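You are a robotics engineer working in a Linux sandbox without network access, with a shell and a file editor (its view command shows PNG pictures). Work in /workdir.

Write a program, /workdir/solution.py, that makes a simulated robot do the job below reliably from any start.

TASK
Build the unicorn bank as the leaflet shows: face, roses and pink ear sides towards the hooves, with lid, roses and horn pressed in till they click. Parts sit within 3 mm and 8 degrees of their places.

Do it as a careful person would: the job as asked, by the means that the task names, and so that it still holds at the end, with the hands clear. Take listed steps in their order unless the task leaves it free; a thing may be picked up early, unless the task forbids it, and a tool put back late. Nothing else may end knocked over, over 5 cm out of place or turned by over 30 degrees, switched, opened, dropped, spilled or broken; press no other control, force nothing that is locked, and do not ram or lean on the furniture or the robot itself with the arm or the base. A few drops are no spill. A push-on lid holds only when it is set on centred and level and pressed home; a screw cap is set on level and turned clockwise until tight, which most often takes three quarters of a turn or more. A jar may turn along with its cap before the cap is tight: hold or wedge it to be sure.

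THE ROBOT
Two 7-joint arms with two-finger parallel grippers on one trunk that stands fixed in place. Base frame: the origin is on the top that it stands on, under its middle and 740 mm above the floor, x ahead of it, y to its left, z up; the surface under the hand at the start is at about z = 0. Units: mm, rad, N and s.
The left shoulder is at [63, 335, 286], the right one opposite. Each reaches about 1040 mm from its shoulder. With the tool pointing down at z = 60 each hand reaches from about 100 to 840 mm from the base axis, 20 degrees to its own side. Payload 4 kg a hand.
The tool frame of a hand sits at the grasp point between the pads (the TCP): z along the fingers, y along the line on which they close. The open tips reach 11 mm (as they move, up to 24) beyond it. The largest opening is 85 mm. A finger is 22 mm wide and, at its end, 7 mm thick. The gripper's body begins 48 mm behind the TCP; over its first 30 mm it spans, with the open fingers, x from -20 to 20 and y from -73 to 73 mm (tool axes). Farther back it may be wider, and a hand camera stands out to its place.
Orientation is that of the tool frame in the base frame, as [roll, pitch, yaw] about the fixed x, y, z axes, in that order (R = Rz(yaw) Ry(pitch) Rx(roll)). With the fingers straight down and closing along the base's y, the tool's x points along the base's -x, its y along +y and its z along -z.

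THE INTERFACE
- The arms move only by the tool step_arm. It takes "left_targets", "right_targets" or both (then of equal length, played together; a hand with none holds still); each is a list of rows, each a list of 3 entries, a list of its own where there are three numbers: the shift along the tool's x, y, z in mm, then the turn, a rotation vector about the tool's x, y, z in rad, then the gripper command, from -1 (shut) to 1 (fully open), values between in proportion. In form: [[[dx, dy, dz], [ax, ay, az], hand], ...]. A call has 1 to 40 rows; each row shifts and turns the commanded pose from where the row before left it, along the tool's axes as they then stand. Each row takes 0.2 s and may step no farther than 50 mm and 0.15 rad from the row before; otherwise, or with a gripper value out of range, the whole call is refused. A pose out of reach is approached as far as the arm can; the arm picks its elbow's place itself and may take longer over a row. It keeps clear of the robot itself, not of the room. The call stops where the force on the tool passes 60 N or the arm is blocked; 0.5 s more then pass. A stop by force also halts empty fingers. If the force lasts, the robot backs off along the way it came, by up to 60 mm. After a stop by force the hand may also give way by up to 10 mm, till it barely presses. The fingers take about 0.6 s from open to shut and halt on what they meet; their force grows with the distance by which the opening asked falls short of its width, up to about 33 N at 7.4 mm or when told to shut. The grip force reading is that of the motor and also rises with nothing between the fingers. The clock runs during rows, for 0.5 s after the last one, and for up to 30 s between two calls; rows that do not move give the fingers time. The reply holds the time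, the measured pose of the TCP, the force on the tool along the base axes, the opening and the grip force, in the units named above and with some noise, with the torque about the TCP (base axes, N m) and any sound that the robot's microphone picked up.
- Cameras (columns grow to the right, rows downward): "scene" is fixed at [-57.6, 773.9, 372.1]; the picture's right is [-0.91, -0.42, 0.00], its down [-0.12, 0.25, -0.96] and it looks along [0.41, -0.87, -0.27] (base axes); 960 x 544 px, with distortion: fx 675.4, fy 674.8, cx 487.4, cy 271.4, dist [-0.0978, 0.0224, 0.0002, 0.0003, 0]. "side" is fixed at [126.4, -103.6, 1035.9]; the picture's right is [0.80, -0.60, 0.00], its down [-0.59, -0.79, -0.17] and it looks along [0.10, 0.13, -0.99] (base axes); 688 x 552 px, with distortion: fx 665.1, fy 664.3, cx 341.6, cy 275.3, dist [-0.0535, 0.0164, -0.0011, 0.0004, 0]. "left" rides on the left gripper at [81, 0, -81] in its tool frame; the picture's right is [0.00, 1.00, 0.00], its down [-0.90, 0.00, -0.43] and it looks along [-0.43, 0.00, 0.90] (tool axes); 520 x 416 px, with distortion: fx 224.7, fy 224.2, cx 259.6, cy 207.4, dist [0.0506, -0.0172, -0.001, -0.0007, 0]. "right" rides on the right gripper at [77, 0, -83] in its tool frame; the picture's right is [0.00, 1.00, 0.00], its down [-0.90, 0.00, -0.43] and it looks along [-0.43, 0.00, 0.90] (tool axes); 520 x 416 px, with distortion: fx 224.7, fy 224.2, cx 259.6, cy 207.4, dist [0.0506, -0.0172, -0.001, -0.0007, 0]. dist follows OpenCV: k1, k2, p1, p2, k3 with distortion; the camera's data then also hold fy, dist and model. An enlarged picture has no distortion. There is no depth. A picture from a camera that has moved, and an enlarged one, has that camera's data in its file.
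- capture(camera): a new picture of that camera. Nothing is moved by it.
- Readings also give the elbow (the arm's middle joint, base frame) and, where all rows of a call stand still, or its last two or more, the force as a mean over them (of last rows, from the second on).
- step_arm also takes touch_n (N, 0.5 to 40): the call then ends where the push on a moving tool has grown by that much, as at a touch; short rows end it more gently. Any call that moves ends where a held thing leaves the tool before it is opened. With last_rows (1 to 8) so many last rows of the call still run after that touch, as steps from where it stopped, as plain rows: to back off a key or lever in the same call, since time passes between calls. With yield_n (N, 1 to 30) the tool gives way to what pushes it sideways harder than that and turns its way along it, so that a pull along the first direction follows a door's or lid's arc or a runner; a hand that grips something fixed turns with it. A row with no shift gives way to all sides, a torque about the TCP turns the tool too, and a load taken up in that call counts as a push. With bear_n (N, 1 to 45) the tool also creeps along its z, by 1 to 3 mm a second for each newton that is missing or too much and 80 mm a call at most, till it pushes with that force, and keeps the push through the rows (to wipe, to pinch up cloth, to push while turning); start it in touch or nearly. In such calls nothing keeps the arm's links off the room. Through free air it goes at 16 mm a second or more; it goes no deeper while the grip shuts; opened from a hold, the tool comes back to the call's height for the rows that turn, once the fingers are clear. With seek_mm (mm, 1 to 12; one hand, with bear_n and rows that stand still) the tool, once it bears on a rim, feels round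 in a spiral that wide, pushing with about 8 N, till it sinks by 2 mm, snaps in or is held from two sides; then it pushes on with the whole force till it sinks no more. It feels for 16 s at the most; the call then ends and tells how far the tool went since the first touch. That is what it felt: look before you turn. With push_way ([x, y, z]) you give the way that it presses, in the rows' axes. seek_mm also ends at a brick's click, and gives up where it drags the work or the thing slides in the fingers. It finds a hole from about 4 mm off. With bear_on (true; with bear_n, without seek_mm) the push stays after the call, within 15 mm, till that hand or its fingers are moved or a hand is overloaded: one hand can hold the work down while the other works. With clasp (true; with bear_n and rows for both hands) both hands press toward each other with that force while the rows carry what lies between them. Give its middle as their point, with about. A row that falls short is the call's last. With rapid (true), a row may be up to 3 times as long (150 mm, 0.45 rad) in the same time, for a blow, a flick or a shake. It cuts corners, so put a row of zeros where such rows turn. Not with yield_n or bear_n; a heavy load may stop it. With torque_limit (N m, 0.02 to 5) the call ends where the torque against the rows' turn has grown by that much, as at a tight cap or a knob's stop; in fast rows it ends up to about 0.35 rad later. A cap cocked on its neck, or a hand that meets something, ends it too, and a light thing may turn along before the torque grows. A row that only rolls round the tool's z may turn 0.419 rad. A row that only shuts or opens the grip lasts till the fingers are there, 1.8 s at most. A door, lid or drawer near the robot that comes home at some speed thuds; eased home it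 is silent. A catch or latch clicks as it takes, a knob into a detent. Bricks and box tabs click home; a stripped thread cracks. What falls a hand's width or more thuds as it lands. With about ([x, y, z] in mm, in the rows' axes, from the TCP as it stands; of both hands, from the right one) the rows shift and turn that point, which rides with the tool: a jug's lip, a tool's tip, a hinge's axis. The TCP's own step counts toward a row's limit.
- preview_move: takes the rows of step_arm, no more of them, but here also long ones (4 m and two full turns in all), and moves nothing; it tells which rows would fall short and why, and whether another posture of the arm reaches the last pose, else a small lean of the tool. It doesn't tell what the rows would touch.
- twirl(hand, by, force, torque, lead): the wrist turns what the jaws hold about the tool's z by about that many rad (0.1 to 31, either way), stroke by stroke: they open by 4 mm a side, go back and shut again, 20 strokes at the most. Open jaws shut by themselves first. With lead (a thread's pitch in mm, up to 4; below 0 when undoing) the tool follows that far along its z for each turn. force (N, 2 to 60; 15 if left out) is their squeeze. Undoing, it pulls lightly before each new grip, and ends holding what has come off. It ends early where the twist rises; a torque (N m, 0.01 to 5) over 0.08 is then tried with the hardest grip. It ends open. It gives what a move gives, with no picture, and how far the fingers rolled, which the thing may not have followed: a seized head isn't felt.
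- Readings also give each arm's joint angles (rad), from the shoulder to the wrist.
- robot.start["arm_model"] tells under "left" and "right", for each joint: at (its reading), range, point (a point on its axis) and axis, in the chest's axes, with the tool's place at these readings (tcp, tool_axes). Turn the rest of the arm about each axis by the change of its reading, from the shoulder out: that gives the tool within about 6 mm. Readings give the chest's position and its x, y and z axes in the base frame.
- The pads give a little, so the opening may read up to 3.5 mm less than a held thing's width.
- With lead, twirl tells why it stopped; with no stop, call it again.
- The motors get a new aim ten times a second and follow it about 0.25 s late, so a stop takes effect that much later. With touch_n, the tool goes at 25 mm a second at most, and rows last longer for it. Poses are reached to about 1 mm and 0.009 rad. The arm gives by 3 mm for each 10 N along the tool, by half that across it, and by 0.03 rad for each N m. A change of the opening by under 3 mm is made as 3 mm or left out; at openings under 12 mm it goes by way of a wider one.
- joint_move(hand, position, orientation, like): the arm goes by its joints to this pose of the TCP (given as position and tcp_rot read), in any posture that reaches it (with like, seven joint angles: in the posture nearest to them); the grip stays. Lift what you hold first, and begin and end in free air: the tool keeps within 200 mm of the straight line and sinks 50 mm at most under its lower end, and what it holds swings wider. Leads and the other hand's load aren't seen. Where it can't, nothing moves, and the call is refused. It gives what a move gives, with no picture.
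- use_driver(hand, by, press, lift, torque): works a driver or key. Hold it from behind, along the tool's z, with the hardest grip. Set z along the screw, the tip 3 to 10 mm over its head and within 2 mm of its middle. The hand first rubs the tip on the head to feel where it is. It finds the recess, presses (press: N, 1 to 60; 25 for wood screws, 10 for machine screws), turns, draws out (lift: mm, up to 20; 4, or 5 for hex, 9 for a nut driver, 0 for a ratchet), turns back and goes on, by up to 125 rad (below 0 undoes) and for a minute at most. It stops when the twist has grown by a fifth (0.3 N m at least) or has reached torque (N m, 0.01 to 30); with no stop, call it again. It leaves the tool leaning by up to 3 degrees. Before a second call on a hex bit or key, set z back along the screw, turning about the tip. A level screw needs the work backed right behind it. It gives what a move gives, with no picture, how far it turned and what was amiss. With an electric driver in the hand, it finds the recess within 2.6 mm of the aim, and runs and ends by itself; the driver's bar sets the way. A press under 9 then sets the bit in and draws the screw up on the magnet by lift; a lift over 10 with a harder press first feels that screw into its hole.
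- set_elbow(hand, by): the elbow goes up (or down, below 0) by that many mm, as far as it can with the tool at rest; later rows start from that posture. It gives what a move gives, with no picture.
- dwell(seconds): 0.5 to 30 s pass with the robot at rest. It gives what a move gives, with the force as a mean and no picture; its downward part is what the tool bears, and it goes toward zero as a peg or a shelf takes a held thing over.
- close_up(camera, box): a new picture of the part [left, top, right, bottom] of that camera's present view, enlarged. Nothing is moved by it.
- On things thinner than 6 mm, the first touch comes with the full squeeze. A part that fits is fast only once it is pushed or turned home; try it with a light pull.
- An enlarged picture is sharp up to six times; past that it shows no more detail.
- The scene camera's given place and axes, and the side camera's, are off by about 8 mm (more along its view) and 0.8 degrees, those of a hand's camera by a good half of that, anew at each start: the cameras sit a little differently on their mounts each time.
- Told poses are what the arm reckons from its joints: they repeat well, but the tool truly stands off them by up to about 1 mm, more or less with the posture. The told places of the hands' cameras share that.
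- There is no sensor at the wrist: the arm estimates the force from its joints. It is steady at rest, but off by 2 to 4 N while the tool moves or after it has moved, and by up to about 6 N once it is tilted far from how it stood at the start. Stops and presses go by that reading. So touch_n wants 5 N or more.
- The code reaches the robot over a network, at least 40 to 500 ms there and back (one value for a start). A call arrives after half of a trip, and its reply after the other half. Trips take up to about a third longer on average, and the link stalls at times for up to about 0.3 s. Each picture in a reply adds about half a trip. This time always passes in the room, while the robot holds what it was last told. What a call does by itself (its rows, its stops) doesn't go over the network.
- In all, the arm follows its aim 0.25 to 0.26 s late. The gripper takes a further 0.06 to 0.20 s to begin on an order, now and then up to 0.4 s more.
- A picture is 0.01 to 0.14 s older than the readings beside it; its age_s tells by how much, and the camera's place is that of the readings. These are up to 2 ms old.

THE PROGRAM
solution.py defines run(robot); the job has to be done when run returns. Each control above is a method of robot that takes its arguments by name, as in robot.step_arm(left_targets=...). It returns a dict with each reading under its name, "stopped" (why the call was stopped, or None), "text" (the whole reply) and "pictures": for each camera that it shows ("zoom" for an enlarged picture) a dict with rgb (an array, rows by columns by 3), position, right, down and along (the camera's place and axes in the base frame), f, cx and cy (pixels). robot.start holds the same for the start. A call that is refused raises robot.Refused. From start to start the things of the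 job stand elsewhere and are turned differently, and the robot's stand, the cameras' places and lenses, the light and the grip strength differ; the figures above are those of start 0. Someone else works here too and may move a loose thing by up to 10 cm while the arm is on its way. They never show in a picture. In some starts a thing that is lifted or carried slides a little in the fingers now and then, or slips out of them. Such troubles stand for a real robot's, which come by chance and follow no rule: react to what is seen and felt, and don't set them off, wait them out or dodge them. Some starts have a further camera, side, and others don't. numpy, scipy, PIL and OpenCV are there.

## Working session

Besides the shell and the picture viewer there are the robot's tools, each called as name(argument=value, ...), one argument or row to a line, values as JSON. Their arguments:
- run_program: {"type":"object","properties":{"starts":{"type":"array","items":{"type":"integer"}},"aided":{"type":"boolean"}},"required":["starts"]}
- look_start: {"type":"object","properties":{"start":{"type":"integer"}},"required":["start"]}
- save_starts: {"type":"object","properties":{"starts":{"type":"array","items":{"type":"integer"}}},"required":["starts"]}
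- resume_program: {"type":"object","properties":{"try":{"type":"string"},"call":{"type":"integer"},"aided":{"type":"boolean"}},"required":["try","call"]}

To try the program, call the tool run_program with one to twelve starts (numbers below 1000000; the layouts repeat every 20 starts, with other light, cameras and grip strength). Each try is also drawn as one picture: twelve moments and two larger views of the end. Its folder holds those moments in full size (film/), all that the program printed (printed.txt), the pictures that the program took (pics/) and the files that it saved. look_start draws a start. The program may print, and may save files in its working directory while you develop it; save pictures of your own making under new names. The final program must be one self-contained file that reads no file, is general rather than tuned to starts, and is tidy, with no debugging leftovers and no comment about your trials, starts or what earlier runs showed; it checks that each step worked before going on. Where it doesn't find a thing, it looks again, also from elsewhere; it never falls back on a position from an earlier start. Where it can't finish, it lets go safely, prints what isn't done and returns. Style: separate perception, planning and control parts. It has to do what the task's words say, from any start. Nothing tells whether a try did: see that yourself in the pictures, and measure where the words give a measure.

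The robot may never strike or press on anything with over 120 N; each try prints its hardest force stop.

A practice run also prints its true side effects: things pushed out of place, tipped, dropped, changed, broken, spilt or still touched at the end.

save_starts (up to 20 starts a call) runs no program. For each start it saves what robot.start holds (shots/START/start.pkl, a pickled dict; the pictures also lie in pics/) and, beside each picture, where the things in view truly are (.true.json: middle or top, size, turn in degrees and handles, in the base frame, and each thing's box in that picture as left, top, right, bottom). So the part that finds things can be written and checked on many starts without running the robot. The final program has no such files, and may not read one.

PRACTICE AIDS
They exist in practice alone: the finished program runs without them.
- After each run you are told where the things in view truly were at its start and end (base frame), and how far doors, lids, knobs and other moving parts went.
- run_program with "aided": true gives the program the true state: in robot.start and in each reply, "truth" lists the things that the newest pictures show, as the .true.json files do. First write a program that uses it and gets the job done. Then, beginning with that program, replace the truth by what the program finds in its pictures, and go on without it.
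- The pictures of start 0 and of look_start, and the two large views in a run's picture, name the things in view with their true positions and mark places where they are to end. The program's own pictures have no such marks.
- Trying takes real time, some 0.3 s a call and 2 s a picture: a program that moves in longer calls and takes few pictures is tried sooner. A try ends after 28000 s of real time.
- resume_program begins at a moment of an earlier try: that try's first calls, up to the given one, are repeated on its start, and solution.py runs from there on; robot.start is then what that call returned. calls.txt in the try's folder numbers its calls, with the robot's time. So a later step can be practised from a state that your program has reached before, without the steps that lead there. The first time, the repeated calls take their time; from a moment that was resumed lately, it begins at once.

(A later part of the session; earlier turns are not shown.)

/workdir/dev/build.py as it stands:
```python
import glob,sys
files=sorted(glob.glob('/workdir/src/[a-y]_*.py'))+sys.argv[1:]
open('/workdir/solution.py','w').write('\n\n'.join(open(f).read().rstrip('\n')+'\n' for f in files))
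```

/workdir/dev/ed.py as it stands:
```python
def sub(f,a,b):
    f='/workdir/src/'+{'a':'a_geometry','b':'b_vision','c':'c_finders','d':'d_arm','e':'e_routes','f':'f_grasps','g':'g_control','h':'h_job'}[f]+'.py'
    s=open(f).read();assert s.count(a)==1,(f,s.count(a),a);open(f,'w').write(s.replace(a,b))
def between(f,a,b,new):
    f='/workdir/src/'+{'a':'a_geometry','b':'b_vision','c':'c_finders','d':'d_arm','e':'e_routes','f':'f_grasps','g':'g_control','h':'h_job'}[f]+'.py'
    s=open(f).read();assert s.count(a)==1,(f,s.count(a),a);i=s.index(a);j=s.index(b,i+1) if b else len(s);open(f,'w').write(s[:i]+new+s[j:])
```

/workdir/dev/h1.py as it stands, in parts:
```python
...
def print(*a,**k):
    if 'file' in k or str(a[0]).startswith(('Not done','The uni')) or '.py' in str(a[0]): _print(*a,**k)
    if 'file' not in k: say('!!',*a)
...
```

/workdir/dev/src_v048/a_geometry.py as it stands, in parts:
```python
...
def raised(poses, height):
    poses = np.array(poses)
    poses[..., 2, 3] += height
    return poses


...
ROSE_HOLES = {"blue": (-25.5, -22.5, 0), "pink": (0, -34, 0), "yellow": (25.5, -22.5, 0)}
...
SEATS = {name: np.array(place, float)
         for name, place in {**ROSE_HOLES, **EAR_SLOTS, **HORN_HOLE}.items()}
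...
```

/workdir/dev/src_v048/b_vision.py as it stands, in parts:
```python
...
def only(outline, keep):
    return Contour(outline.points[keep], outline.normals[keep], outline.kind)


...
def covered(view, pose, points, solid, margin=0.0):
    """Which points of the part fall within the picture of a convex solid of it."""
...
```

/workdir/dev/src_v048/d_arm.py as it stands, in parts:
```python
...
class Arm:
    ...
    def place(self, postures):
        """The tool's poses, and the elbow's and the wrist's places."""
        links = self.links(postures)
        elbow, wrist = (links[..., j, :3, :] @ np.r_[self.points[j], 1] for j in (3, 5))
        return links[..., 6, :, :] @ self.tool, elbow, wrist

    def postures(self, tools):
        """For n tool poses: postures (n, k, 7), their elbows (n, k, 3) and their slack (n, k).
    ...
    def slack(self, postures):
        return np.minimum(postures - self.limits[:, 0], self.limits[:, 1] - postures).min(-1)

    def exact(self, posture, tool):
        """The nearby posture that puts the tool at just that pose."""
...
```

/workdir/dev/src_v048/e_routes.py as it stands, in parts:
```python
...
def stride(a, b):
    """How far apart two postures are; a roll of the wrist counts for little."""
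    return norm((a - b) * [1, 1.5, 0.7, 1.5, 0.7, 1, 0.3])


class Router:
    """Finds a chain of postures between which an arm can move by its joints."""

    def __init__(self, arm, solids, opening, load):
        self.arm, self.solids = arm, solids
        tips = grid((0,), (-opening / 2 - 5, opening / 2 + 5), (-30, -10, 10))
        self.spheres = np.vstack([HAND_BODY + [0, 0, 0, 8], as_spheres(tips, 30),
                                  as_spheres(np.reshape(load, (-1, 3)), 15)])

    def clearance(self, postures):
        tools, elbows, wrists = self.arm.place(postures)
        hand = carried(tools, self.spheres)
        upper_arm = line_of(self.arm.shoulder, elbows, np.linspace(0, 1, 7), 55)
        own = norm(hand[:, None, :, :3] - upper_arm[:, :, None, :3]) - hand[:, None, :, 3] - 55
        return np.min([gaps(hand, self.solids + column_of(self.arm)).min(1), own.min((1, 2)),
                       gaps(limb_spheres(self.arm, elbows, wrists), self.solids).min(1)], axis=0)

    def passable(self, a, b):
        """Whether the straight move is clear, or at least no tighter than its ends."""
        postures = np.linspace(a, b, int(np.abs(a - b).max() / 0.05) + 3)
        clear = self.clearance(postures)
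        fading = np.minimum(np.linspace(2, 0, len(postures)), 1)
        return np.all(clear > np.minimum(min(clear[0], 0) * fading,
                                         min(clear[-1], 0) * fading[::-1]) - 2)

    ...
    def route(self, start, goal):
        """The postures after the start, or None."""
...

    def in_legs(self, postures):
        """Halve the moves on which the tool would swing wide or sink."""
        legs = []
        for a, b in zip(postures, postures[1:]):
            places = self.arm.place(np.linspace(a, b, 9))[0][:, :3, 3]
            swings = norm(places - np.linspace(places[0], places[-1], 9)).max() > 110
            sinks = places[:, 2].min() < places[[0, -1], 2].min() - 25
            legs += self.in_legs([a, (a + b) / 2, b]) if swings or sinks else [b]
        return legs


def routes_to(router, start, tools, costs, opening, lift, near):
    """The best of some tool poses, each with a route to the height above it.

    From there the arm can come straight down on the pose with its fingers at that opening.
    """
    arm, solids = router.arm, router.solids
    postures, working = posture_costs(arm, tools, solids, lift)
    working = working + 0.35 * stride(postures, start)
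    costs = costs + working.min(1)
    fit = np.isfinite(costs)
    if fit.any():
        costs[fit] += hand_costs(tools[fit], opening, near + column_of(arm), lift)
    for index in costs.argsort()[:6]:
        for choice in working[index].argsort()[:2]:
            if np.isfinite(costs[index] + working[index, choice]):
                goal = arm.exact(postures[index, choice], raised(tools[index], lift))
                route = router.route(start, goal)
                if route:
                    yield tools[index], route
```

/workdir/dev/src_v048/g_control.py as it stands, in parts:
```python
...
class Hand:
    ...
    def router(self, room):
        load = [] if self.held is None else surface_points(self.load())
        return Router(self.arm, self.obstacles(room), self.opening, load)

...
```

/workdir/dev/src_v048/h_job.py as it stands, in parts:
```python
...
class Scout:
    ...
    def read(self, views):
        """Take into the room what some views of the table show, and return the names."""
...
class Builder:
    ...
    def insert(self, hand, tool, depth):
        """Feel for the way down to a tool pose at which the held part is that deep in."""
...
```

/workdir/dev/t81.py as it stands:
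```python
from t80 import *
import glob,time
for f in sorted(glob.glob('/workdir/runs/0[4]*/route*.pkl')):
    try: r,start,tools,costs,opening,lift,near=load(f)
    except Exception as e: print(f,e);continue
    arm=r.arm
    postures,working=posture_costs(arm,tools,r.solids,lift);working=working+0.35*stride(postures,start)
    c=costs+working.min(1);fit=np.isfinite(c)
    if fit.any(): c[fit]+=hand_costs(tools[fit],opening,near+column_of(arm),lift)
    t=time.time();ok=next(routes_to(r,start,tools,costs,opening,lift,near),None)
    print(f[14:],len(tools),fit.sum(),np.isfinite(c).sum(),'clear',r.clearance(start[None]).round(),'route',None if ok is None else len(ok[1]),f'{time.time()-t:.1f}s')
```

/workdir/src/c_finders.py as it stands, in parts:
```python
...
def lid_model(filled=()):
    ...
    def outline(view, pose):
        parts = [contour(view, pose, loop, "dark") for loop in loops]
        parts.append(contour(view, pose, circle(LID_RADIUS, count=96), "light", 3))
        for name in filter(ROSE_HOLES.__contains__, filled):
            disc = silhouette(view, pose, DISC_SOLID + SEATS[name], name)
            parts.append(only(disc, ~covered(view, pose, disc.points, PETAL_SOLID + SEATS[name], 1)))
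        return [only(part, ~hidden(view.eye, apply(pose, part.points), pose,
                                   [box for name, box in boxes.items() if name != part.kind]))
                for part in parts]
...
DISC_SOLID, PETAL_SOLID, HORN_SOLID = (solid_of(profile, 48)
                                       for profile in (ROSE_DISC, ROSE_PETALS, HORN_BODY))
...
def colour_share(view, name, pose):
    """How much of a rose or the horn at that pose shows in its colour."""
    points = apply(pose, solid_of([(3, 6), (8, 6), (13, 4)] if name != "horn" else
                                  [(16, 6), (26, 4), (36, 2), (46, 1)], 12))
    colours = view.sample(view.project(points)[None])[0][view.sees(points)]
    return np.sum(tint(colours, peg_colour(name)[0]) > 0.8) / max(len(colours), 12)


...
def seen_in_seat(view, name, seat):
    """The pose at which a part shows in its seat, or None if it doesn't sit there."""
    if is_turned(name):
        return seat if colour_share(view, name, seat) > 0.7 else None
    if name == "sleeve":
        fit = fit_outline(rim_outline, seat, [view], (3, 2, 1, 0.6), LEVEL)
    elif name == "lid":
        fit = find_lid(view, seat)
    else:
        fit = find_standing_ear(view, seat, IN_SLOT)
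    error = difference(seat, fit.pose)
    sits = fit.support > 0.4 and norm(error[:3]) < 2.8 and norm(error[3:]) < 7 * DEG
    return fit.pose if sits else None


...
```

```bash
cd /workdir && python3 - <<'EOF'
import os;os.chdir('dev')
import sys;sys.path.insert(0,'.')
from ed import *
sub('c','''            parts.append(only(disc, ~covered(view, pose, disc.points, PETAL_SOLID + SEATS[name], 1)))
''','''            petals = covered(view, pose, disc.points, PETAL_SOLID + SEATS[name], 1.0)
            parts.append(only(disc, ~petals))
''')
sub('c','''        for name in filter(ROSE_HOLES.__contains__, filled):
''','''        for name in sorted(set(filled) & set(ROSE_HOLES)):
''')
sub('c','''        return seat if colour_share(view, name, seat) > 0.7 else None
''','''        least = 0.62 if name == "horn" else 0.7         # the horn has white stripes
        return seat if colour_share(view, name, seat) > least else None
''')
sub('e','''    def in_legs(self, postures):
''','''    def explore(self, start, goals):
        """Grow paths of random steps from both ends till two meet; the route, or None."""
        draw, trees = np.random.default_rng(0), ([[start]], [[goal] for goal in goals])
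        for count in range(1200):
            aim = start + draw.random() * (draw.choice(goals) - start) + draw.normal(0, 0.6, 7)
            step = draw.uniform(0.15, 0.6)
            if self.branch(trees[count % 2], aim, step):
                newest = trees[count % 2][-1]
                facing = nearest_path(trees[1 - count % 2], newest[-1])
                if self.passable(newest[-1], facing[-1]):
                    way_out, way_in = (facing, newest) if count % 2 else (newest, facing)
                    return self.in_legs(self.shortened(way_out + way_in[::-1]))
                self.branch(trees[1 - count % 2], newest[-1], step)
        return None

    def branch(self, paths, aim, step):
        """Add a path that goes a step nearer to some posture, if the tool still points down."""
        path = nearest_path(paths, aim)
        posture = path[-1] + (aim - path[-1]) * step / max(stride(path[-1], aim), step)
        free = (self.arm.slack(posture) > 0.05 and self.arm.place(posture)[0][2, 2] < -0.3
                and self.clearance(posture[None])[0] > 0 and self.passable(path[-1], posture))
        if free:
            paths.append(path + [posture])
        return free

    def shortened(self, postures):
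        """Leave out the postures that a straight move can skip."""
        for skip in range(len(postures) - 1, 1, -1):
            if self.passable(postures[0], postures[skip]):
                return postures[:1] + self.shortened(postures[skip:])
        return postures[:1] + self.shortened(postures[1:]) if len(postures) > 2 else postures

    def in_legs(self, postures):
''')
sub('e','''class Router:
''','''def nearest_path(paths, posture):
    return paths[stride(np.array([path[-1] for path in paths]), posture).argmin()]


class Router:
''')
between('e','''    for index in costs.argsort()[:6]:
''','''                    yield tools[index], route
''','@@@')
s=open('/workdir/src/e_routes.py').read();print(s[-300:])
EOF
cat dev/ed.py
```

```text
osts(arm, tools, solids, lift)
    working = working + 0.35 * stride(postures, start)
    costs = costs + working.min(1)
    fit = np.isfinite(costs)
    if fit.any():
        costs[fit] += hand_costs(tools[fit], opening, near + column_of(arm), lift)
@@@                    yield tools[index], route

def sub(f,a,b):
    f='/workdir/src/'+{'a':'a_geometry','b':'b_vision','c':'c_finders','d':'d_arm','e':'e_routes','f':'f_grasps','g':'g_control','h':'h_job'}[f]+'.py'
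    s=open(f).read();assert s.count(a)==1,(f,s.count(a),a);open(f,'w').write(s.replace(a,b))
def between(f,a,b,new):
    f='/workdir/src/'+{'a':'a_geometry','b':'b_vision','c':'c_finders','d':'d_arm','e':'e_routes','f':'f_grasps','g':'g_control','h':'h_job'}[f]+'.py'
    s=open(f).read();assert s.count(a)==1,(f,s.count(a),a);i=s.index(a);j=s.index(b,i+1) if b else len(s);open(f,'w').write(s[:i]+new+s[j:])
```

```bash
cd /workdir && python3 - <<'EOF'
import os;os.chdir('dev')
import sys;sys.path.insert(0,'.')
from ed import *
between('e','@@@',None,'''    ends = [(tools[index], arm.exact(postures[index, choice], raised(tools[index], lift)))
            for index in costs.argsort()[:6] for choice in working[index].argsort()[:2]
            if np.isfinite(costs[index] + working[index, choice])]
    for tool, goal in ends:
        if route := router.route(start, goal):
            yield tool, route
    if route := ends and router.explore(start, [goal for _, goal in ends]):
        yield next(tool for tool, goal in ends if goal is route[-1]), route


''')
EOF
tail -c 200 src/e_routes.py | cat -A | tail -4; tail -c 80 dev/src_v048/e_routes.py | cat -A; cd dev; sed -i "s#runs/0\[4\]\*#runs/0[34][3-9]*#" t81.py; python3 t81.py | grep -v " 0 clear"
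```

```text
    if route := ends and router.explore(start, [goal for _, goal in ends]):$
        yield next(tool for tool, goal in ends if goal is route[-1]), route$
$
$
, goal)$
                if route:$
                    yield tools[index], route$
036_start44/route387.pkl 3 3 3 clear [26.] route None 12.3s
036_start44/route391.pkl 3 3 3 clear [27.] route None 11.9s
036_start44/route424.pkl 2 2 2 clear [32.] route 5 9.4s
036_start44/route431.pkl 3 3 3 clear [40.] route None 11.9s
036_start51/route582.pkl 12 12 12 clear [28.] route 5 7.2s
037_start47/route159.pkl 2 2 2 clear [-36.] route 2 1.8s
037_start49/route277.pkl 12 12 12 clear [17.] route 5 5.4s
037_start49/route278.pkl 12 12 12 clear [40.] route 5 8.1s
037_start49/route279.pkl 12 12 12 clear [37.] route 4 11.1s
043_start66/route262.pkl 26 26 26 clear [1.] route None 10.4s
043_start69/route273.pkl 4 4 4 clear [28.] route 2 5.0s
046_start89/route367.pkl 30 30 30 clear [1.] route None 11.9s
048_start102/route88.pkl 360 175 156 clear [5.] route 4 15.3s
048_start109/route488.pkl 40 40 40 clear [10.] route None 9.4s
```

```bash
cd /workdir && python3 - <<'EOF'
s=open('src/e_routes.py').read().rstrip('\n')+'\n';open('src/e_routes.py','w').write(s)
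import glob,re,collections
C=collections.Counter();P=collections.Counter()
for d in sorted(glob.glob('runs/04[3468]_start*')):
    stage=None;last=None
    L=open(d+'/trace.txt').read().split('\n')
    for i,l in enumerate(L):
        w=l.split()
        if len(w)<2 or not w[0].isdigit(): continue
        if w[1] in('pick','set_in','lay_down','insert','survey'): stage=w[1];n0=int(w[0])
        if w[1]=='pick': name=' '.join(w[3:-1]);P[name]+=1
        if w[1]=='fit' and stage=='set_in': stage='hover'
        if w[1]=='!!' and ('left the' in l):
            C[(name.split()[-1] if 'ear' in name else 'rose' if name in('pink','blue','yellow') else name,stage)]+=1
            if stage!='pick': print(d[5:],w[0],name,stage,int(w[0])-n0,L[i-1].split()[2] if '#' in L[i-1] else '')
print(sorted(C.items()));print(P)
EOF
```

```text
043_start61 424 horn set_in 3 joint_move
043_start66 231 yellow set_in 2 joint_move
043_start69 460 horn insert 13 step_arm
043_start73 455 horn insert 24 step_arm
043_start77 141 pink lay_down 1 joint_move
046_start89 412 horn set_in 2 joint_move
046_start94 445 horn set_in 2 joint_move
046_start96 40 sleeve set_in 2 joint_move
046_start96 380 horn set_in 4 joint_move
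048_start102 92 lid lay_down 4 joint_move
048_start102 441 horn set_in 3 joint_move
048_start104 71 sleeve set_in 2 joint_move
048_start109 325 left ear set_in 1 joint_move
048_start115 231 yellow set_in 2 joint_move
048_start115 294 yellow lay_down 2 joint_move
048_start115 332 yellow set_in 2 joint_move
[(('ear', 'pick'), 3), (('ear', 'set_in'), 1), (('horn', 'insert'), 2), (('horn', 'pick'), 3), (('horn', 'set_in'), 5), (('lid', 'lay_down'), 1), (('rose', 'lay_down'), 2), (('rose', 'pick'), 2), (('rose', 'set_in'), 3), (('sleeve', 'pick'), 1), (('sleeve', 'set_in'), 2)]
Counter({'pink': 80, 'horn': 62, 'yellow': 51, 'blue': 46, 'left ear': 46, 'sleeve': 44, 'lid': 38, 'right ear': 38})
```

```bash
cd /workdir && python3 dev/build.py && awk 'length>100' solution.py; python3 -m pyflakes solution.py 2>/dev/null; python3 -c "import ast;ast.parse(open('solution.py').read());print('ok')"; grep -n "open(\|pickle\|truth" solution.py; head -30 solution.py
```

```text
ok
"""Builds the unicorn bank: sleeve, lid, three roses, two ears and the horn.

The file has five parts: geometry and the parts' dimensions, perception (pictures to
poses), planning (poses to grasps and routes), control (routes to robot calls) and the
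job itself.  Lengths are in mm, angles in rad, poses are 4 x 4 matrices in the base frame.
"""
import contextlib
import copy
import heapq
import itertools
from collections import namedtuple

import cv2
import numpy as np
from numpy.linalg import inv as inverse
from scipy.linalg import block_diag
from scipy.optimize import least_squares
from scipy.spatial.transform import Rotation

# ======================================================================================
# Geometry
# ======================================================================================

X, Y, Z = np.eye(3)
DOWN = np.diag([-1.0, 1.0, -1.0])       # fingers down, camera towards the robot
DEG = np.pi / 180


class Trouble(Exception):
    """A step did not work out; the message tells what was seen or felt."""
```

run_program(
  starts=[120,121,122,123,124,125,126,127,128,129,130,131],
)

```text
start 120: the program ran to its end; ended at 898 s after 384 calls; force stops 0; side effects: none; picture: runs/049_start120/film.png
truly, at the start (base frame, mm): bank cup middle [323.0, 1.0, 45.0], turned -65.0 degrees; face sleeve middle [390.0, 177.0, 52.0], turned -155.0 degrees; foam ear middle [340.0, -155.0, 35.0], turned -92.0 degrees; foam ear middle [339.0, -210.0, 35.0], turned -92.0 degrees; maned bank lid middle [257.0, 262.0, 28.0], turned -174.0 degrees; peg rose middle [450.0, -313.0, 10.0], turned -97.0 degrees; peg rose middle [414.0, -256.0, 10.0], turned -103.0 degrees; peg rose middle [172.0, -145.0, 10.0], turned -14.0 degrees; peg horn middle [334.0, -111.0, 17.0], turned 177.0 degrees; leaflet middle [607.0, 15.0, 133.0], turned -90.0 degrees; bank first parts board middle [347.0, 211.0, 5.0], turned -99.0 degrees; bank second parts board middle [299.0, -209.0,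 11.0], turned -92.0 degrees
truly, at the end (base frame, mm): bank cup middle [326.0, 0.0, 45.0], turned -64.0 degrees; face sleeve middle [333.0, 3.0, 47.0], turned -65.0 degrees; foam ear middle [329.0, 34.0, 108.0], turned -64.0 degrees; foam ear middle [354.0, -19.0, 108.0], turned -64.0 degrees; maned bank lid middle [333.0, 4.0, 99.0], turned -64.0 degrees; peg rose middle [302.0, 17.0, 96.0], turned 63.0 degrees; peg rose middle [303.0, -11.0, 96.0], turned 38.0 degrees; peg rose middle [324.0, -29.0, 96.0], turned 68.0 degrees; peg horn middle [330.0, 2.0, 117.0], turned 138.0 degrees
horn: it is left to the left hand
The unicorn bank is built.

start 121: the program ran to its end; ended at 1023 s after 471 calls; force stops 0; side effects: none; picture: runs/049_start121/film.png
truly, at the start (base frame, mm): bank cup middle [320.0, -22.0, 45.0], turned -87.0 degrees; face sleeve middle [432.0, 310.0, 47.0], turned 62.0 degrees; foam ear middle [365.0, -200.0, 35.0], turned -90.0 degrees; foam ear middle [365.0, -255.0, 35.0], turned -90.0 degrees; maned bank lid middle [216.0, 209.0, 27.0], turned 157.0 degrees; peg rose middle [181.0, -289.0, 10.0], turned -20.0 degrees; peg rose middle [247.0, -298.0, 19.0], turned 14.0 degrees; peg rose middle [270.0, -136.0, 10.0], turned 6.0 degrees; peg horn middle [217.0, -248.0, 14.0], turned 178.0 degrees; leaflet middle [580.0, -84.0, 133.0], turned -100.0 degrees; bank second parts board middle [325.0, -255.0, 11.0], turned -90.0 degrees; bank first parts board middle [326.0, 194.0, 5.0], turned -86.0 degrees
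truly, at the end (base frame, mm): bank cup middle [321.0, -22.0, 45.0], turned -85.0 degrees; face sleeve middle [329.0, -22.0, 47.0], turned -84.0 degrees; foam ear middle [336.0, 8.0, 108.0], turned -86.0 degrees; foam ear middle [340.0, -50.0, 108.0], turned -86.0 degrees; maned bank lid middle [329.0, -22.0, 99.0], turned -86.0 degrees; peg rose middle [305.0, 2.0, 96.0], turned -55.0 degrees; peg rose middle [295.0, -24.0, 96.0], turned -147.0 degrees; peg rose middle [309.0, -49.0, 96.0], turned -121.0 degrees; peg horn middle [325.0, -22.0, 117.0], turned 163.0 degrees; bank second parts board middle [325.0, -255.0, 11.0], turned -90.0 degrees
blue rose: it is left to the left hand
right ear: it does not go in
The unicorn bank is built.

start 122: the program ran to its end; ended at 870 s after 412 calls; force stops 0; side effects: none; picture: runs/049_start122/film.png
truly, at the start (base frame, mm): bank cup middle [275.0, 100.0, 45.0], turned -90.0 degrees; face sleeve middle [339.0, 427.0, 50.0], turned -177.0 degrees; foam ear middle [315.0, -50.0, 35.0], turned -90.0 degrees; foam ear middle [315.0, -105.0, 35.0], turned -90.0 degrees; maned bank lid middle [176.0, 253.0, 26.0], turned 105.0 degrees; peg rose middle [364.0, -194.0, 19.0], turned -74.0 degrees; peg rose middle [139.0, -20.0, 10.0], turned -142.0 degrees; peg rose middle [356.0, -243.0, 10.0], turned 10.0 degrees; peg horn middle [342.0, 10.0, 12.0], turned 50.0 degrees; leaflet middle [506.0, 79.0, 133.0], turned -88.0 degrees; bank second parts board middle [275.0, -105.0, 11.0], turned -90.0 degrees; bank first parts board middle [285.0, 328.0, 5.0], turned -88.0 degrees
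truly, at the end (base frame, mm): bank cup middle [276.0, 102.0, 45.0], turned -90.0 degrees; face sleeve middle [284.0, 102.0, 47.0], turned -90.0 degrees; foam ear middle [293.0, 131.0, 108.0], turned -91.0 degrees; foam ear middle [293.0, 72.0, 108.0], turned -91.0 degrees; maned bank lid middle [284.0, 101.0, 99.0], turned -90.0 degrees; peg rose middle [262.0, 127.0, 96.0], turned -44.0 degrees; peg rose middle [250.0, 102.0, 96.0], turned 147.0 degrees; peg rose middle [261.0, 76.0, 96.0], turned -143.0 degrees; peg horn middle [280.0, 102.0, 117.0], turned -174.0 degrees
lid: it is left to the right hand
blue rose: it is left to the left hand
The unicorn bank is built.

start 123: the program ran to its end; ended at 1196 s after 503 calls; force stops 0; side effects: none; picture: runs/049_start123/film.png
truly, at the start (base frame, mm): bank cup middle [334.0, 164.0, 45.0], turned -103.0 degrees; face sleeve middle [409.0, 302.0, 49.0], turned 168.0 degrees; foam ear middle [367.0, 5.0, 35.0], turned -92.0 degrees; foam ear middle [365.0, -50.0, 35.0], turned -92.0 degrees; maned bank lid middle [413.0, 462.0, 28.0], turned 43.0 degrees; peg rose middle [229.0, -69.0, 19.0], turned 6.0 degrees; peg rose middle [449.0, 200.0, 10.0], turned 58.0 degrees; peg rose middle [260.0, -130.0, 19.0], turned 68.0 degrees; peg horn middle [421.0, -53.0, 17.0], turned -87.0 degrees; bank second parts board middle [325.0, -48.0, 11.0], turned -92.0 degrees; leaflet middle [618.0, 178.0, 133.0], turned -89.0 degrees; bank first parts board middle [330.0, 390.0, 5.0], turned -95.0 degrees
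truly, at the end (base frame, mm): bank cup middle [337.0, 163.0, 45.0], turned -103.0 degrees; face sleeve middle [345.0, 161.0, 47.0], turned -103.0 degrees; foam ear middle [360.0, 187.0, 108.0], turned -103.0 degrees; foam ear middle [347.0, 131.0, 108.0], turned -103.0 degrees; maned bank lid middle [345.0, 161.0, 99.0], turned -103.0 degrees; peg rose middle [329.0, 191.0, 96.0], turned 119.0 degrees; peg rose middle [312.0, 169.0, 96.0], turned 150.0 degrees; peg rose middle [317.0, 141.0, 96.0], turned -142.0 degrees; peg horn middle [341.0, 162.0, 117.0], turned -152.0 degrees; bank first parts board middle [330.0, 390.0, 5.0], turned -95.0 degrees
blue rose: it does not go in
blue rose: it is left to the right hand
horn: no clear way for the left hand
horn: it is left to the left hand
The unicorn bank is built.

start 124: the program ran to its end; ended at 1058 s after 473 calls; force stops 0; side effects: none; picture: runs/049_start124/film.png
truly, at the start (base frame, mm): bank cup middle [290.0, 7.0, 45.0], turned -81.0 degrees; face sleeve middle [377.0, 382.0, 47.0], turned 118.0 degrees; foam ear middle [332.0, -163.0, 35.0], turned -93.0 degrees; foam ear middle [329.0, -218.0, 35.0], turned -93.0 degrees; maned bank lid middle [259.0, 157.0, 28.0], turned 71.0 degrees; peg rose middle [451.0, -172.0, 10.0], turned 94.0 degrees; peg rose middle [402.0, 138.0, 14.0], turned -1.0 degrees; peg rose middle [408.0, -135.0, 10.0], turned 169.0 degrees; peg horn middle [255.0, -329.0, 12.0], turned -45.0 degrees; bank first parts board middle [328.0, 240.0, 5.0], turned -67.0 degrees; leaflet middle [599.0, -34.0, 133.0], turned -96.0 degrees; bank second parts board middle [289.0, -216.0, 11.0], turned -93.0 degrees
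truly, at the end (base frame, mm): bank cup middle [288.0, 6.0, 45.0], turned -81.0 degrees; face sleeve middle [297.0, 7.0, 47.0], turned -81.0 degrees; foam ear middle [300.0, 37.0, 108.0], turned -81.0 degrees; foam ear middle [310.0, -20.0, 108.0], turned -80.0 degrees; maned bank lid middle [296.0, 7.0, 99.0], turned -81.0 degrees; peg rose middle [270.0, 28.0, 96.0], turned -28.0 degrees; peg rose middle [263.0, 1.0, 96.0], turned 108.0 degrees; peg rose middle [278.0, -22.0, 96.0], turned -147.0 degrees; peg horn middle [292.0, 6.0, 117.0], turned -138.0 degrees
blue rose: it is left to the left hand
horn: the right arm stopped on its way: stopped (right hand): the held thing left the tool; the commanded pose is now the measured one
horn: the horn has not been seen
The unicorn bank is built.

start 125: the program ran to its end; ended at 1845 s after 642 calls; force stops 0; side effects: none; picture: runs/049_start125/film.png
truly, at the start (base frame, mm): bank cup middle [263.0, -57.0, 45.0], turned -83.0 degrees; face sleeve middle [284.0, 222.0, 52.0], turned -93.0 degrees; foam ear middle [302.0, -203.0, 35.0], turned -95.0 degrees; foam ear middle [297.0, -257.0, 35.0], turned -95.0 degrees; maned bank lid middle [124.0, 122.0, 26.0], turned -134.0 degrees; peg rose middle [397.0, -288.0, 10.0], turned -173.0 degrees; peg rose middle [363.0, -107.0, 10.0], turned 162.0 degrees; peg rose middle [373.0, -223.0, 11.0], turned -92.0 degrees; peg horn middle [131.0, -96.0, 8.0], turned 78.0 degrees; leaflet middle [512.0, -29.0, 133.0], turned -89.0 degrees; bank second parts board middle [257.0, -254.0, 11.0], turned -95.0 degrees; bank first parts board middle [238.0, 182.0, 5.0], turned -93.0 degrees
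truly, at the end (base frame, mm): bank cup middle [262.0, -58.0, 45.0], turned -85.0 degrees; face sleeve middle [270.0, -57.0, 47.0], turned -84.0 degrees; foam ear middle [277.0, -28.0, 108.0], turned -84.0 degrees; foam ear middle [283.0, -86.0, 108.0], turned -85.0 degrees; maned bank lid middle [271.0, -57.0, 99.0], turned -84.0 degrees; peg rose middle [246.0, -34.0, 96.0], turned 135.0 degrees; peg rose middle [237.0, -60.0, 96.0], turned 23.0 degrees; peg rose middle [251.0, -85.0, 96.0], turned -144.0 degrees; peg horn middle [278.0, -68.0, 116.0], turned 65.0 degrees; bank second parts board middle [256.0, -254.0, 11.0], turned -95.0 degrees
horn: the right arm stopped on its way: stopped (right hand): the held thing left the tool; the commanded pose is now the measured one
horn: the horn has not been seen
horn: it has left the fingers
horn: no clear way for the right hand
horn: no clear way for the right hand
horn: no clear way for the right hand
horn: it does not go in
horn: no clear way for the right hand
horn: no clear way for the right hand
horn: no clear way for the right hand
horn: the horn has left the fingers
horn: there is no way to slide it
horn: there is no way to slide it
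horn: there is no way to slide it
horn: there is no way to slide it
horn: there is no way to slide it
horn: there is no way to slide it
horn: there is no way to slide it
horn: there is no way to slide it
horn: there is no way to slide it
Not done: horn.

start 126: the program ran to its end; ended at 1021 s after 443 calls; force stops 0; side effects: none; picture: runs/049_start126/film.png
truly, at the start (base frame, mm): bank cup middle [248.0, 20.0, 45.0], turned -93.0 degrees; face sleeve middle [350.0, 333.0, 48.0], turned 177.0 degrees; foam ear middle [275.0, -122.0, 35.0], turned -87.0 degrees; foam ear middle [278.0, -177.0, 35.0], turned -87.0 degrees; maned bank lid middle [206.0, 251.0, 28.0], turned 6.0 degrees; peg rose middle [220.0, 131.0, 19.0], turned -7.0 degrees; peg rose middle [144.0, -67.0, 10.0], turned 7.0 degrees; peg rose middle [142.0, -116.0, 19.0], turned -177.0 degrees; peg horn middle [404.0, -93.0, 8.0], turned -116.0 degrees; bank first parts board middle [287.0, 206.0, 5.0], turned -95.0 degrees; leaflet middle [542.0, -25.0, 133.0], turned -88.0 degrees; bank second parts board middle [238.0, -179.0, 11.0], turned -87.0 degrees
truly, at the end (base frame, mm): bank cup middle [250.0, 21.0, 45.0], turned -92.0 degrees; face sleeve middle [259.0, 20.0, 47.0], turned -93.0 degrees; foam ear middle [269.0, 49.0, 108.0], turned -93.0 degrees; foam ear middle [267.0, -9.0, 108.0], turned -93.0 degrees; maned bank lid middle [259.0, 21.0, 99.0], turned -93.0 degrees; peg rose middle [237.0, 47.0, 96.0], turned -29.0 degrees; peg rose middle [225.0, 22.0, 96.0], turned -122.0 degrees; peg rose middle [235.0, -4.0, 96.0], turned -167.0 degrees; peg horn middle [255.0, 21.0, 117.0], turned 150.0 degrees
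yellow rose: the yellow rose is not where it was seen
horn: the right arm came to the end of its reach
The unicorn bank is built.

start 127: the program ran to its end; ended at 985 s after 421 calls; force stops 0; side effects: none; picture: runs/049_start127/film.png
truly, at the start (base frame, mm): bank cup middle [325.0, -50.0, 45.0], turned -90.0 degrees; face sleeve middle [265.0, 261.0, 52.0], turned -86.0 degrees; foam ear middle [334.0, -170.0, 35.0], turned -85.0 degrees; foam ear middle [339.0, -225.0, 35.0], turned -85.0 degrees; maned bank lid middle [148.0, 97.0, 19.0], turned -168.0 degrees; peg rose middle [388.0, 162.0, 19.0], turned 31.0 degrees; peg rose middle [425.0, 6.0, 10.0], turned -123.0 degrees; peg rose middle [392.0, -315.0, 19.0], turned 107.0 degrees; peg horn middle [239.0, -352.0, 12.0], turned -46.0 degrees; leaflet middle [588.0, -62.0, 133.0], turned -97.0 degrees; bank first parts board middle [307.0, 175.0, 5.0], turned -77.0 degrees; bank second parts board middle [300.0, -228.0, 11.0], turned -85.0 degrees
truly, at the end (base frame, mm): bank cup middle [325.0, -49.0, 45.0], turned -90.0 degrees; face sleeve middle [333.0, -49.0, 47.0], turned -90.0 degrees; foam ear middle [342.0, -20.0, 108.0], turned -90.0 degrees; foam ear middle [342.0, -78.0, 108.0], turned -90.0 degrees; maned bank lid middle [334.0, -49.0, 99.0], turned -90.0 degrees; peg rose middle [311.0, -24.0, 96.0], turned -34.0 degrees; peg rose middle [300.0, -49.0, 96.0], turned -43.0 degrees; peg rose middle [311.0, -75.0, 96.0], turned -167.0 degrees; peg horn middle [330.0, -49.0, 117.0], turned 153.0 degrees; bank second parts board middle [299.0, -228.0, 11.0], turned -85.0 degrees
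sleeve: no clear way for the left hand
The unicorn bank is built.

start 128: the program ran to its end; ended at 2131 s after 712 calls; force stops 0; side effects: none; picture: runs/049_start128/film.png
truly, at the start (base frame, mm): bank cup middle [311.0, 158.0, 45.0], turned -112.0 degrees; face sleeve middle [326.0, 525.0, 48.0], turned 157.0 degrees; foam ear middle [365.0, 0.0, 35.0], turned -90.0 degrees; foam ear middle [365.0, -55.0, 35.0], turned -90.0 degrees; maned bank lid middle [236.0, 337.0, 28.0], turned -118.0 degrees; peg rose middle [451.0, -38.0, 10.0], turned 65.0 degrees; peg rose middle [195.0, 53.0, 10.0], turned -178.0 degrees; peg rose middle [455.0, 52.0, 10.0], turned -121.0 degrees; peg horn middle [500.0, -63.0, 8.0], turned -94.0 degrees; bank first parts board middle [313.0, 392.0, 5.0], turned -65.0 degrees; bank second parts board middle [325.0, -55.0, 11.0], turned -90.0 degrees; leaflet middle [608.0, 177.0, 133.0], turned -90.0 degrees
truly, at the end (base frame, mm): bank cup middle [311.0, 160.0, 45.0], turned -112.0 degrees; face sleeve middle [319.0, 157.0, 47.0], turned -112.0 degrees; foam ear middle [338.0, 180.0, 108.0], turned -112.0 degrees; foam ear middle [317.0, 126.0, 108.0], turned -112.0 degrees; maned bank lid middle [319.0, 157.0, 99.0], turned -112.0 degrees; peg rose middle [308.0, 189.0, 96.0], turned 130.0 degrees; peg rose middle [287.0, 169.0, 96.0], turned 87.0 degrees; peg rose middle [288.0, 141.0, 96.0], turned 141.0 degrees; peg horn middle [297.0, 156.0, 115.0], turned 51.0 degrees; bank first parts board middle [313.0, 392.0, 5.0], turned -65.0 degrees
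pink rose: it is left to the right hand
horn: the right hand met something on its way down
horn: the horn has not been seen
horn: not found on the table: horn
horn: the horn has not been seen
horn: not found on the table: horn
horn: the horn has not been seen
horn: not found on the table: horn
horn: the horn has not been seen
horn: not found on the table: horn
horn: the horn has not been seen
horn: the horn has not been seen
horn: not found on the table: horn
horn: the horn has not been seen
horn: not found on the table: horn
horn: the horn has not been seen
horn: not found on the table: horn
horn: the horn has not been seen
horn: not found on the table: horn
horn: the horn has not been seen
horn: not found on the table: horn
Not done: horn.

start 129: the program ran to its end; ended at 1273 s after 479 calls; force stops 0; side effects: none; picture: runs/049_start129/film.png
truly, at the start (base frame, mm): bank cup middle [356.0, 21.0, 45.0], turned -91.0 degrees; face sleeve middle [444.0, 366.0, 48.0], turned -46.0 degrees; foam ear middle [338.0, -111.0, 35.0], turned -85.0 degrees; foam ear middle [343.0, -166.0, 35.0], turned -85.0 degrees; maned bank lid middle [372.0, 200.0, 28.0], turned -56.0 degrees; peg rose middle [460.0, -136.0, 10.0], turned -85.0 degrees; peg rose middle [187.0, -151.0, 10.0], turned 16.0 degrees; peg rose middle [197.0, -271.0, 10.0], turned -6.0 degrees; peg horn middle [155.0, -78.0, 8.0], turned -153.0 degrees; bank second parts board middle [303.0, -169.0, 11.0], turned -85.0 degrees; leaflet middle [614.0, 21.0, 133.0], turned -93.0 degrees; bank first parts board middle [322.0, 277.0, 5.0], turned -117.0 degrees
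truly, at the end (base frame, mm): bank cup middle [357.0, 21.0, 45.0], turned -92.0 degrees; face sleeve middle [366.0, 20.0, 47.0], turned -91.0 degrees; foam ear middle [375.0, 49.0, 108.0], turned -91.0 degrees; foam ear middle [374.0, -9.0, 108.0], turned -91.0 degrees; maned bank lid middle [366.0, 20.0, 99.0], turned -91.0 degrees; peg rose middle [344.0, 46.0, 96.0], turned 37.0 degrees; peg rose middle [332.0, 21.0, 96.0], turned -154.0 degrees; peg rose middle [342.0, -5.0, 96.0], turned -153.0 degrees; peg horn middle [362.0, 20.0, 117.0], turned 145.0 degrees
yellow rose: the fingers shut to 3.6 mm
yellow rose: the yellow rose is not where it was seen
horn: it is left to the left hand
horn: no clear way for the left hand
The unicorn bank is built.

start 130: the program ran to its end; ended at 1221 s after 547 calls; force stops 0; side effects: none; picture: runs/049_start130/film.png
truly, at the start (base frame, mm): bank cup middle [259.0, 127.0, 45.0], turned -84.0 degrees; face sleeve middle [368.0, 338.0, 52.0], turned -174.0 degrees; foam ear middle [315.0, 0.0, 35.0], turned -90.0 degrees; foam ear middle [315.0, -55.0, 35.0], turned -90.0 degrees; maned bank lid middle [214.0, 354.0, 28.0], turned 136.0 degrees; peg rose middle [189.0, -87.0, 19.0], turned -59.0 degrees; peg rose middle [237.0, 236.0, 11.0], turned 178.0 degrees; peg rose middle [139.0, -102.0, 10.0], turned -115.0 degrees; peg horn middle [381.0, 63.0, 8.0], turned -35.0 degrees; leaflet middle [560.0, 145.0, 133.0], turned -94.0 degrees; bank second parts board middle [275.0, -55.0, 11.0], turned -90.0 degrees; bank first parts board middle [303.0, 340.0, 5.0], turned -96.0 degrees
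truly, at the end (base frame, mm): bank cup middle [259.0, 128.0, 45.0], turned -84.0 degrees; face sleeve middle [267.0, 129.0, 47.0], turned -84.0 degrees; foam ear middle [273.0, 158.0, 108.0], turned -83.0 degrees; foam ear middle [279.0, 101.0, 108.0], turned -84.0 degrees; maned bank lid middle [267.0, 129.0, 99.0], turned -83.0 degrees; peg rose middle [242.0, 151.0, 96.0], turned -45.0 degrees; peg rose middle [233.0, 125.0, 96.0], turned -105.0 degrees; peg rose middle [247.0, 101.0, 96.0], turned -151.0 degrees; peg horn middle [263.0, 128.0, 117.0], turned -161.0 degrees
lid: it is left to the right hand
blue rose: it is left to the left hand
blue rose: it does not go in
left ear: it has left the fingers
left ear: it has left the fingers
The unicorn bank is built.

start 131: the program ran to its end; ended at 1078 s after 468 calls; force stops 0; side effects: none; picture: runs/049_start131/film.png
truly, at the start (base frame, mm): bank cup middle [342.0, 30.0, 45.0], turned -90.0 degrees; face sleeve middle [383.0, 372.0, 47.0], turned 84.0 degrees; foam ear middle [365.0, -100.0, 35.0], turned -90.0 degrees; foam ear middle [365.0, -155.0, 35.0], turned -90.0 degrees; maned bank lid middle [223.0, 214.0, 28.0], turned -92.0 degrees; peg rose middle [184.0, -217.0, 10.0], turned 127.0 degrees; peg rose middle [204.0, -159.0, 14.0], turned -105.0 degrees; peg rose middle [443.0, -164.0, 14.0], turned 88.0 degrees; peg horn middle [406.0, -248.0, 17.0], turned -115.0 degrees; leaflet middle [576.0, 36.0, 133.0], turned -98.0 degrees; bank second parts board middle [325.0, -155.0, 11.0], turned -90.0 degrees; bank first parts board middle [292.0, 250.0, 5.0], turned -82.0 degrees
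truly, at the end (base frame, mm): bank cup middle [342.0, 30.0, 45.0], turned -91.0 degrees; face sleeve middle [350.0, 30.0, 47.0], turned -90.0 degrees; foam ear middle [359.0, 59.0, 108.0], turned -91.0 degrees; foam ear middle [358.0, 1.0, 108.0], turned -90.0 degrees; maned bank lid middle [350.0, 30.0, 99.0], turned -91.0 degrees; peg rose middle [328.0, 56.0, 96.0], turned 24.0 degrees; peg rose middle [316.0, 31.0, 96.0], turned -121.0 degrees; peg rose middle [327.0, 5.0, 96.0], turned 46.0 degrees; peg horn middle [346.0, 30.0, 117.0], turned 169.0 degrees
The unicorn bank is built.
```

```bash
cd /workdir; ls runs/049_start125 runs/049_start125/film; ls runs/049_start125/pics | wc -l; ls runs/049_start125/pics | tail -4; tail -3 runs/049_start125/calls.txt; ls runs/049_start128/pics | wc -l
```

```text
runs/049_start125:
calls.txt
film
film.png
pics
printed.txt
solution.py

runs/049_start125/film:
00_0s.png
01_55s.png
02_108s.png
03_169s.png
04_279s.png
05_410s.png
06_636s.png
07_836s.png
08_1044s.png
09_1313s.png
10_1562s.png
11_1845s.png
296
701_zoom.json
701_zoom.png
704_zoom.json
704_zoom.png
640 1841.0 s joint_move
641 1841.2 s close_up
642 1845.0 s joint_move
468
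```

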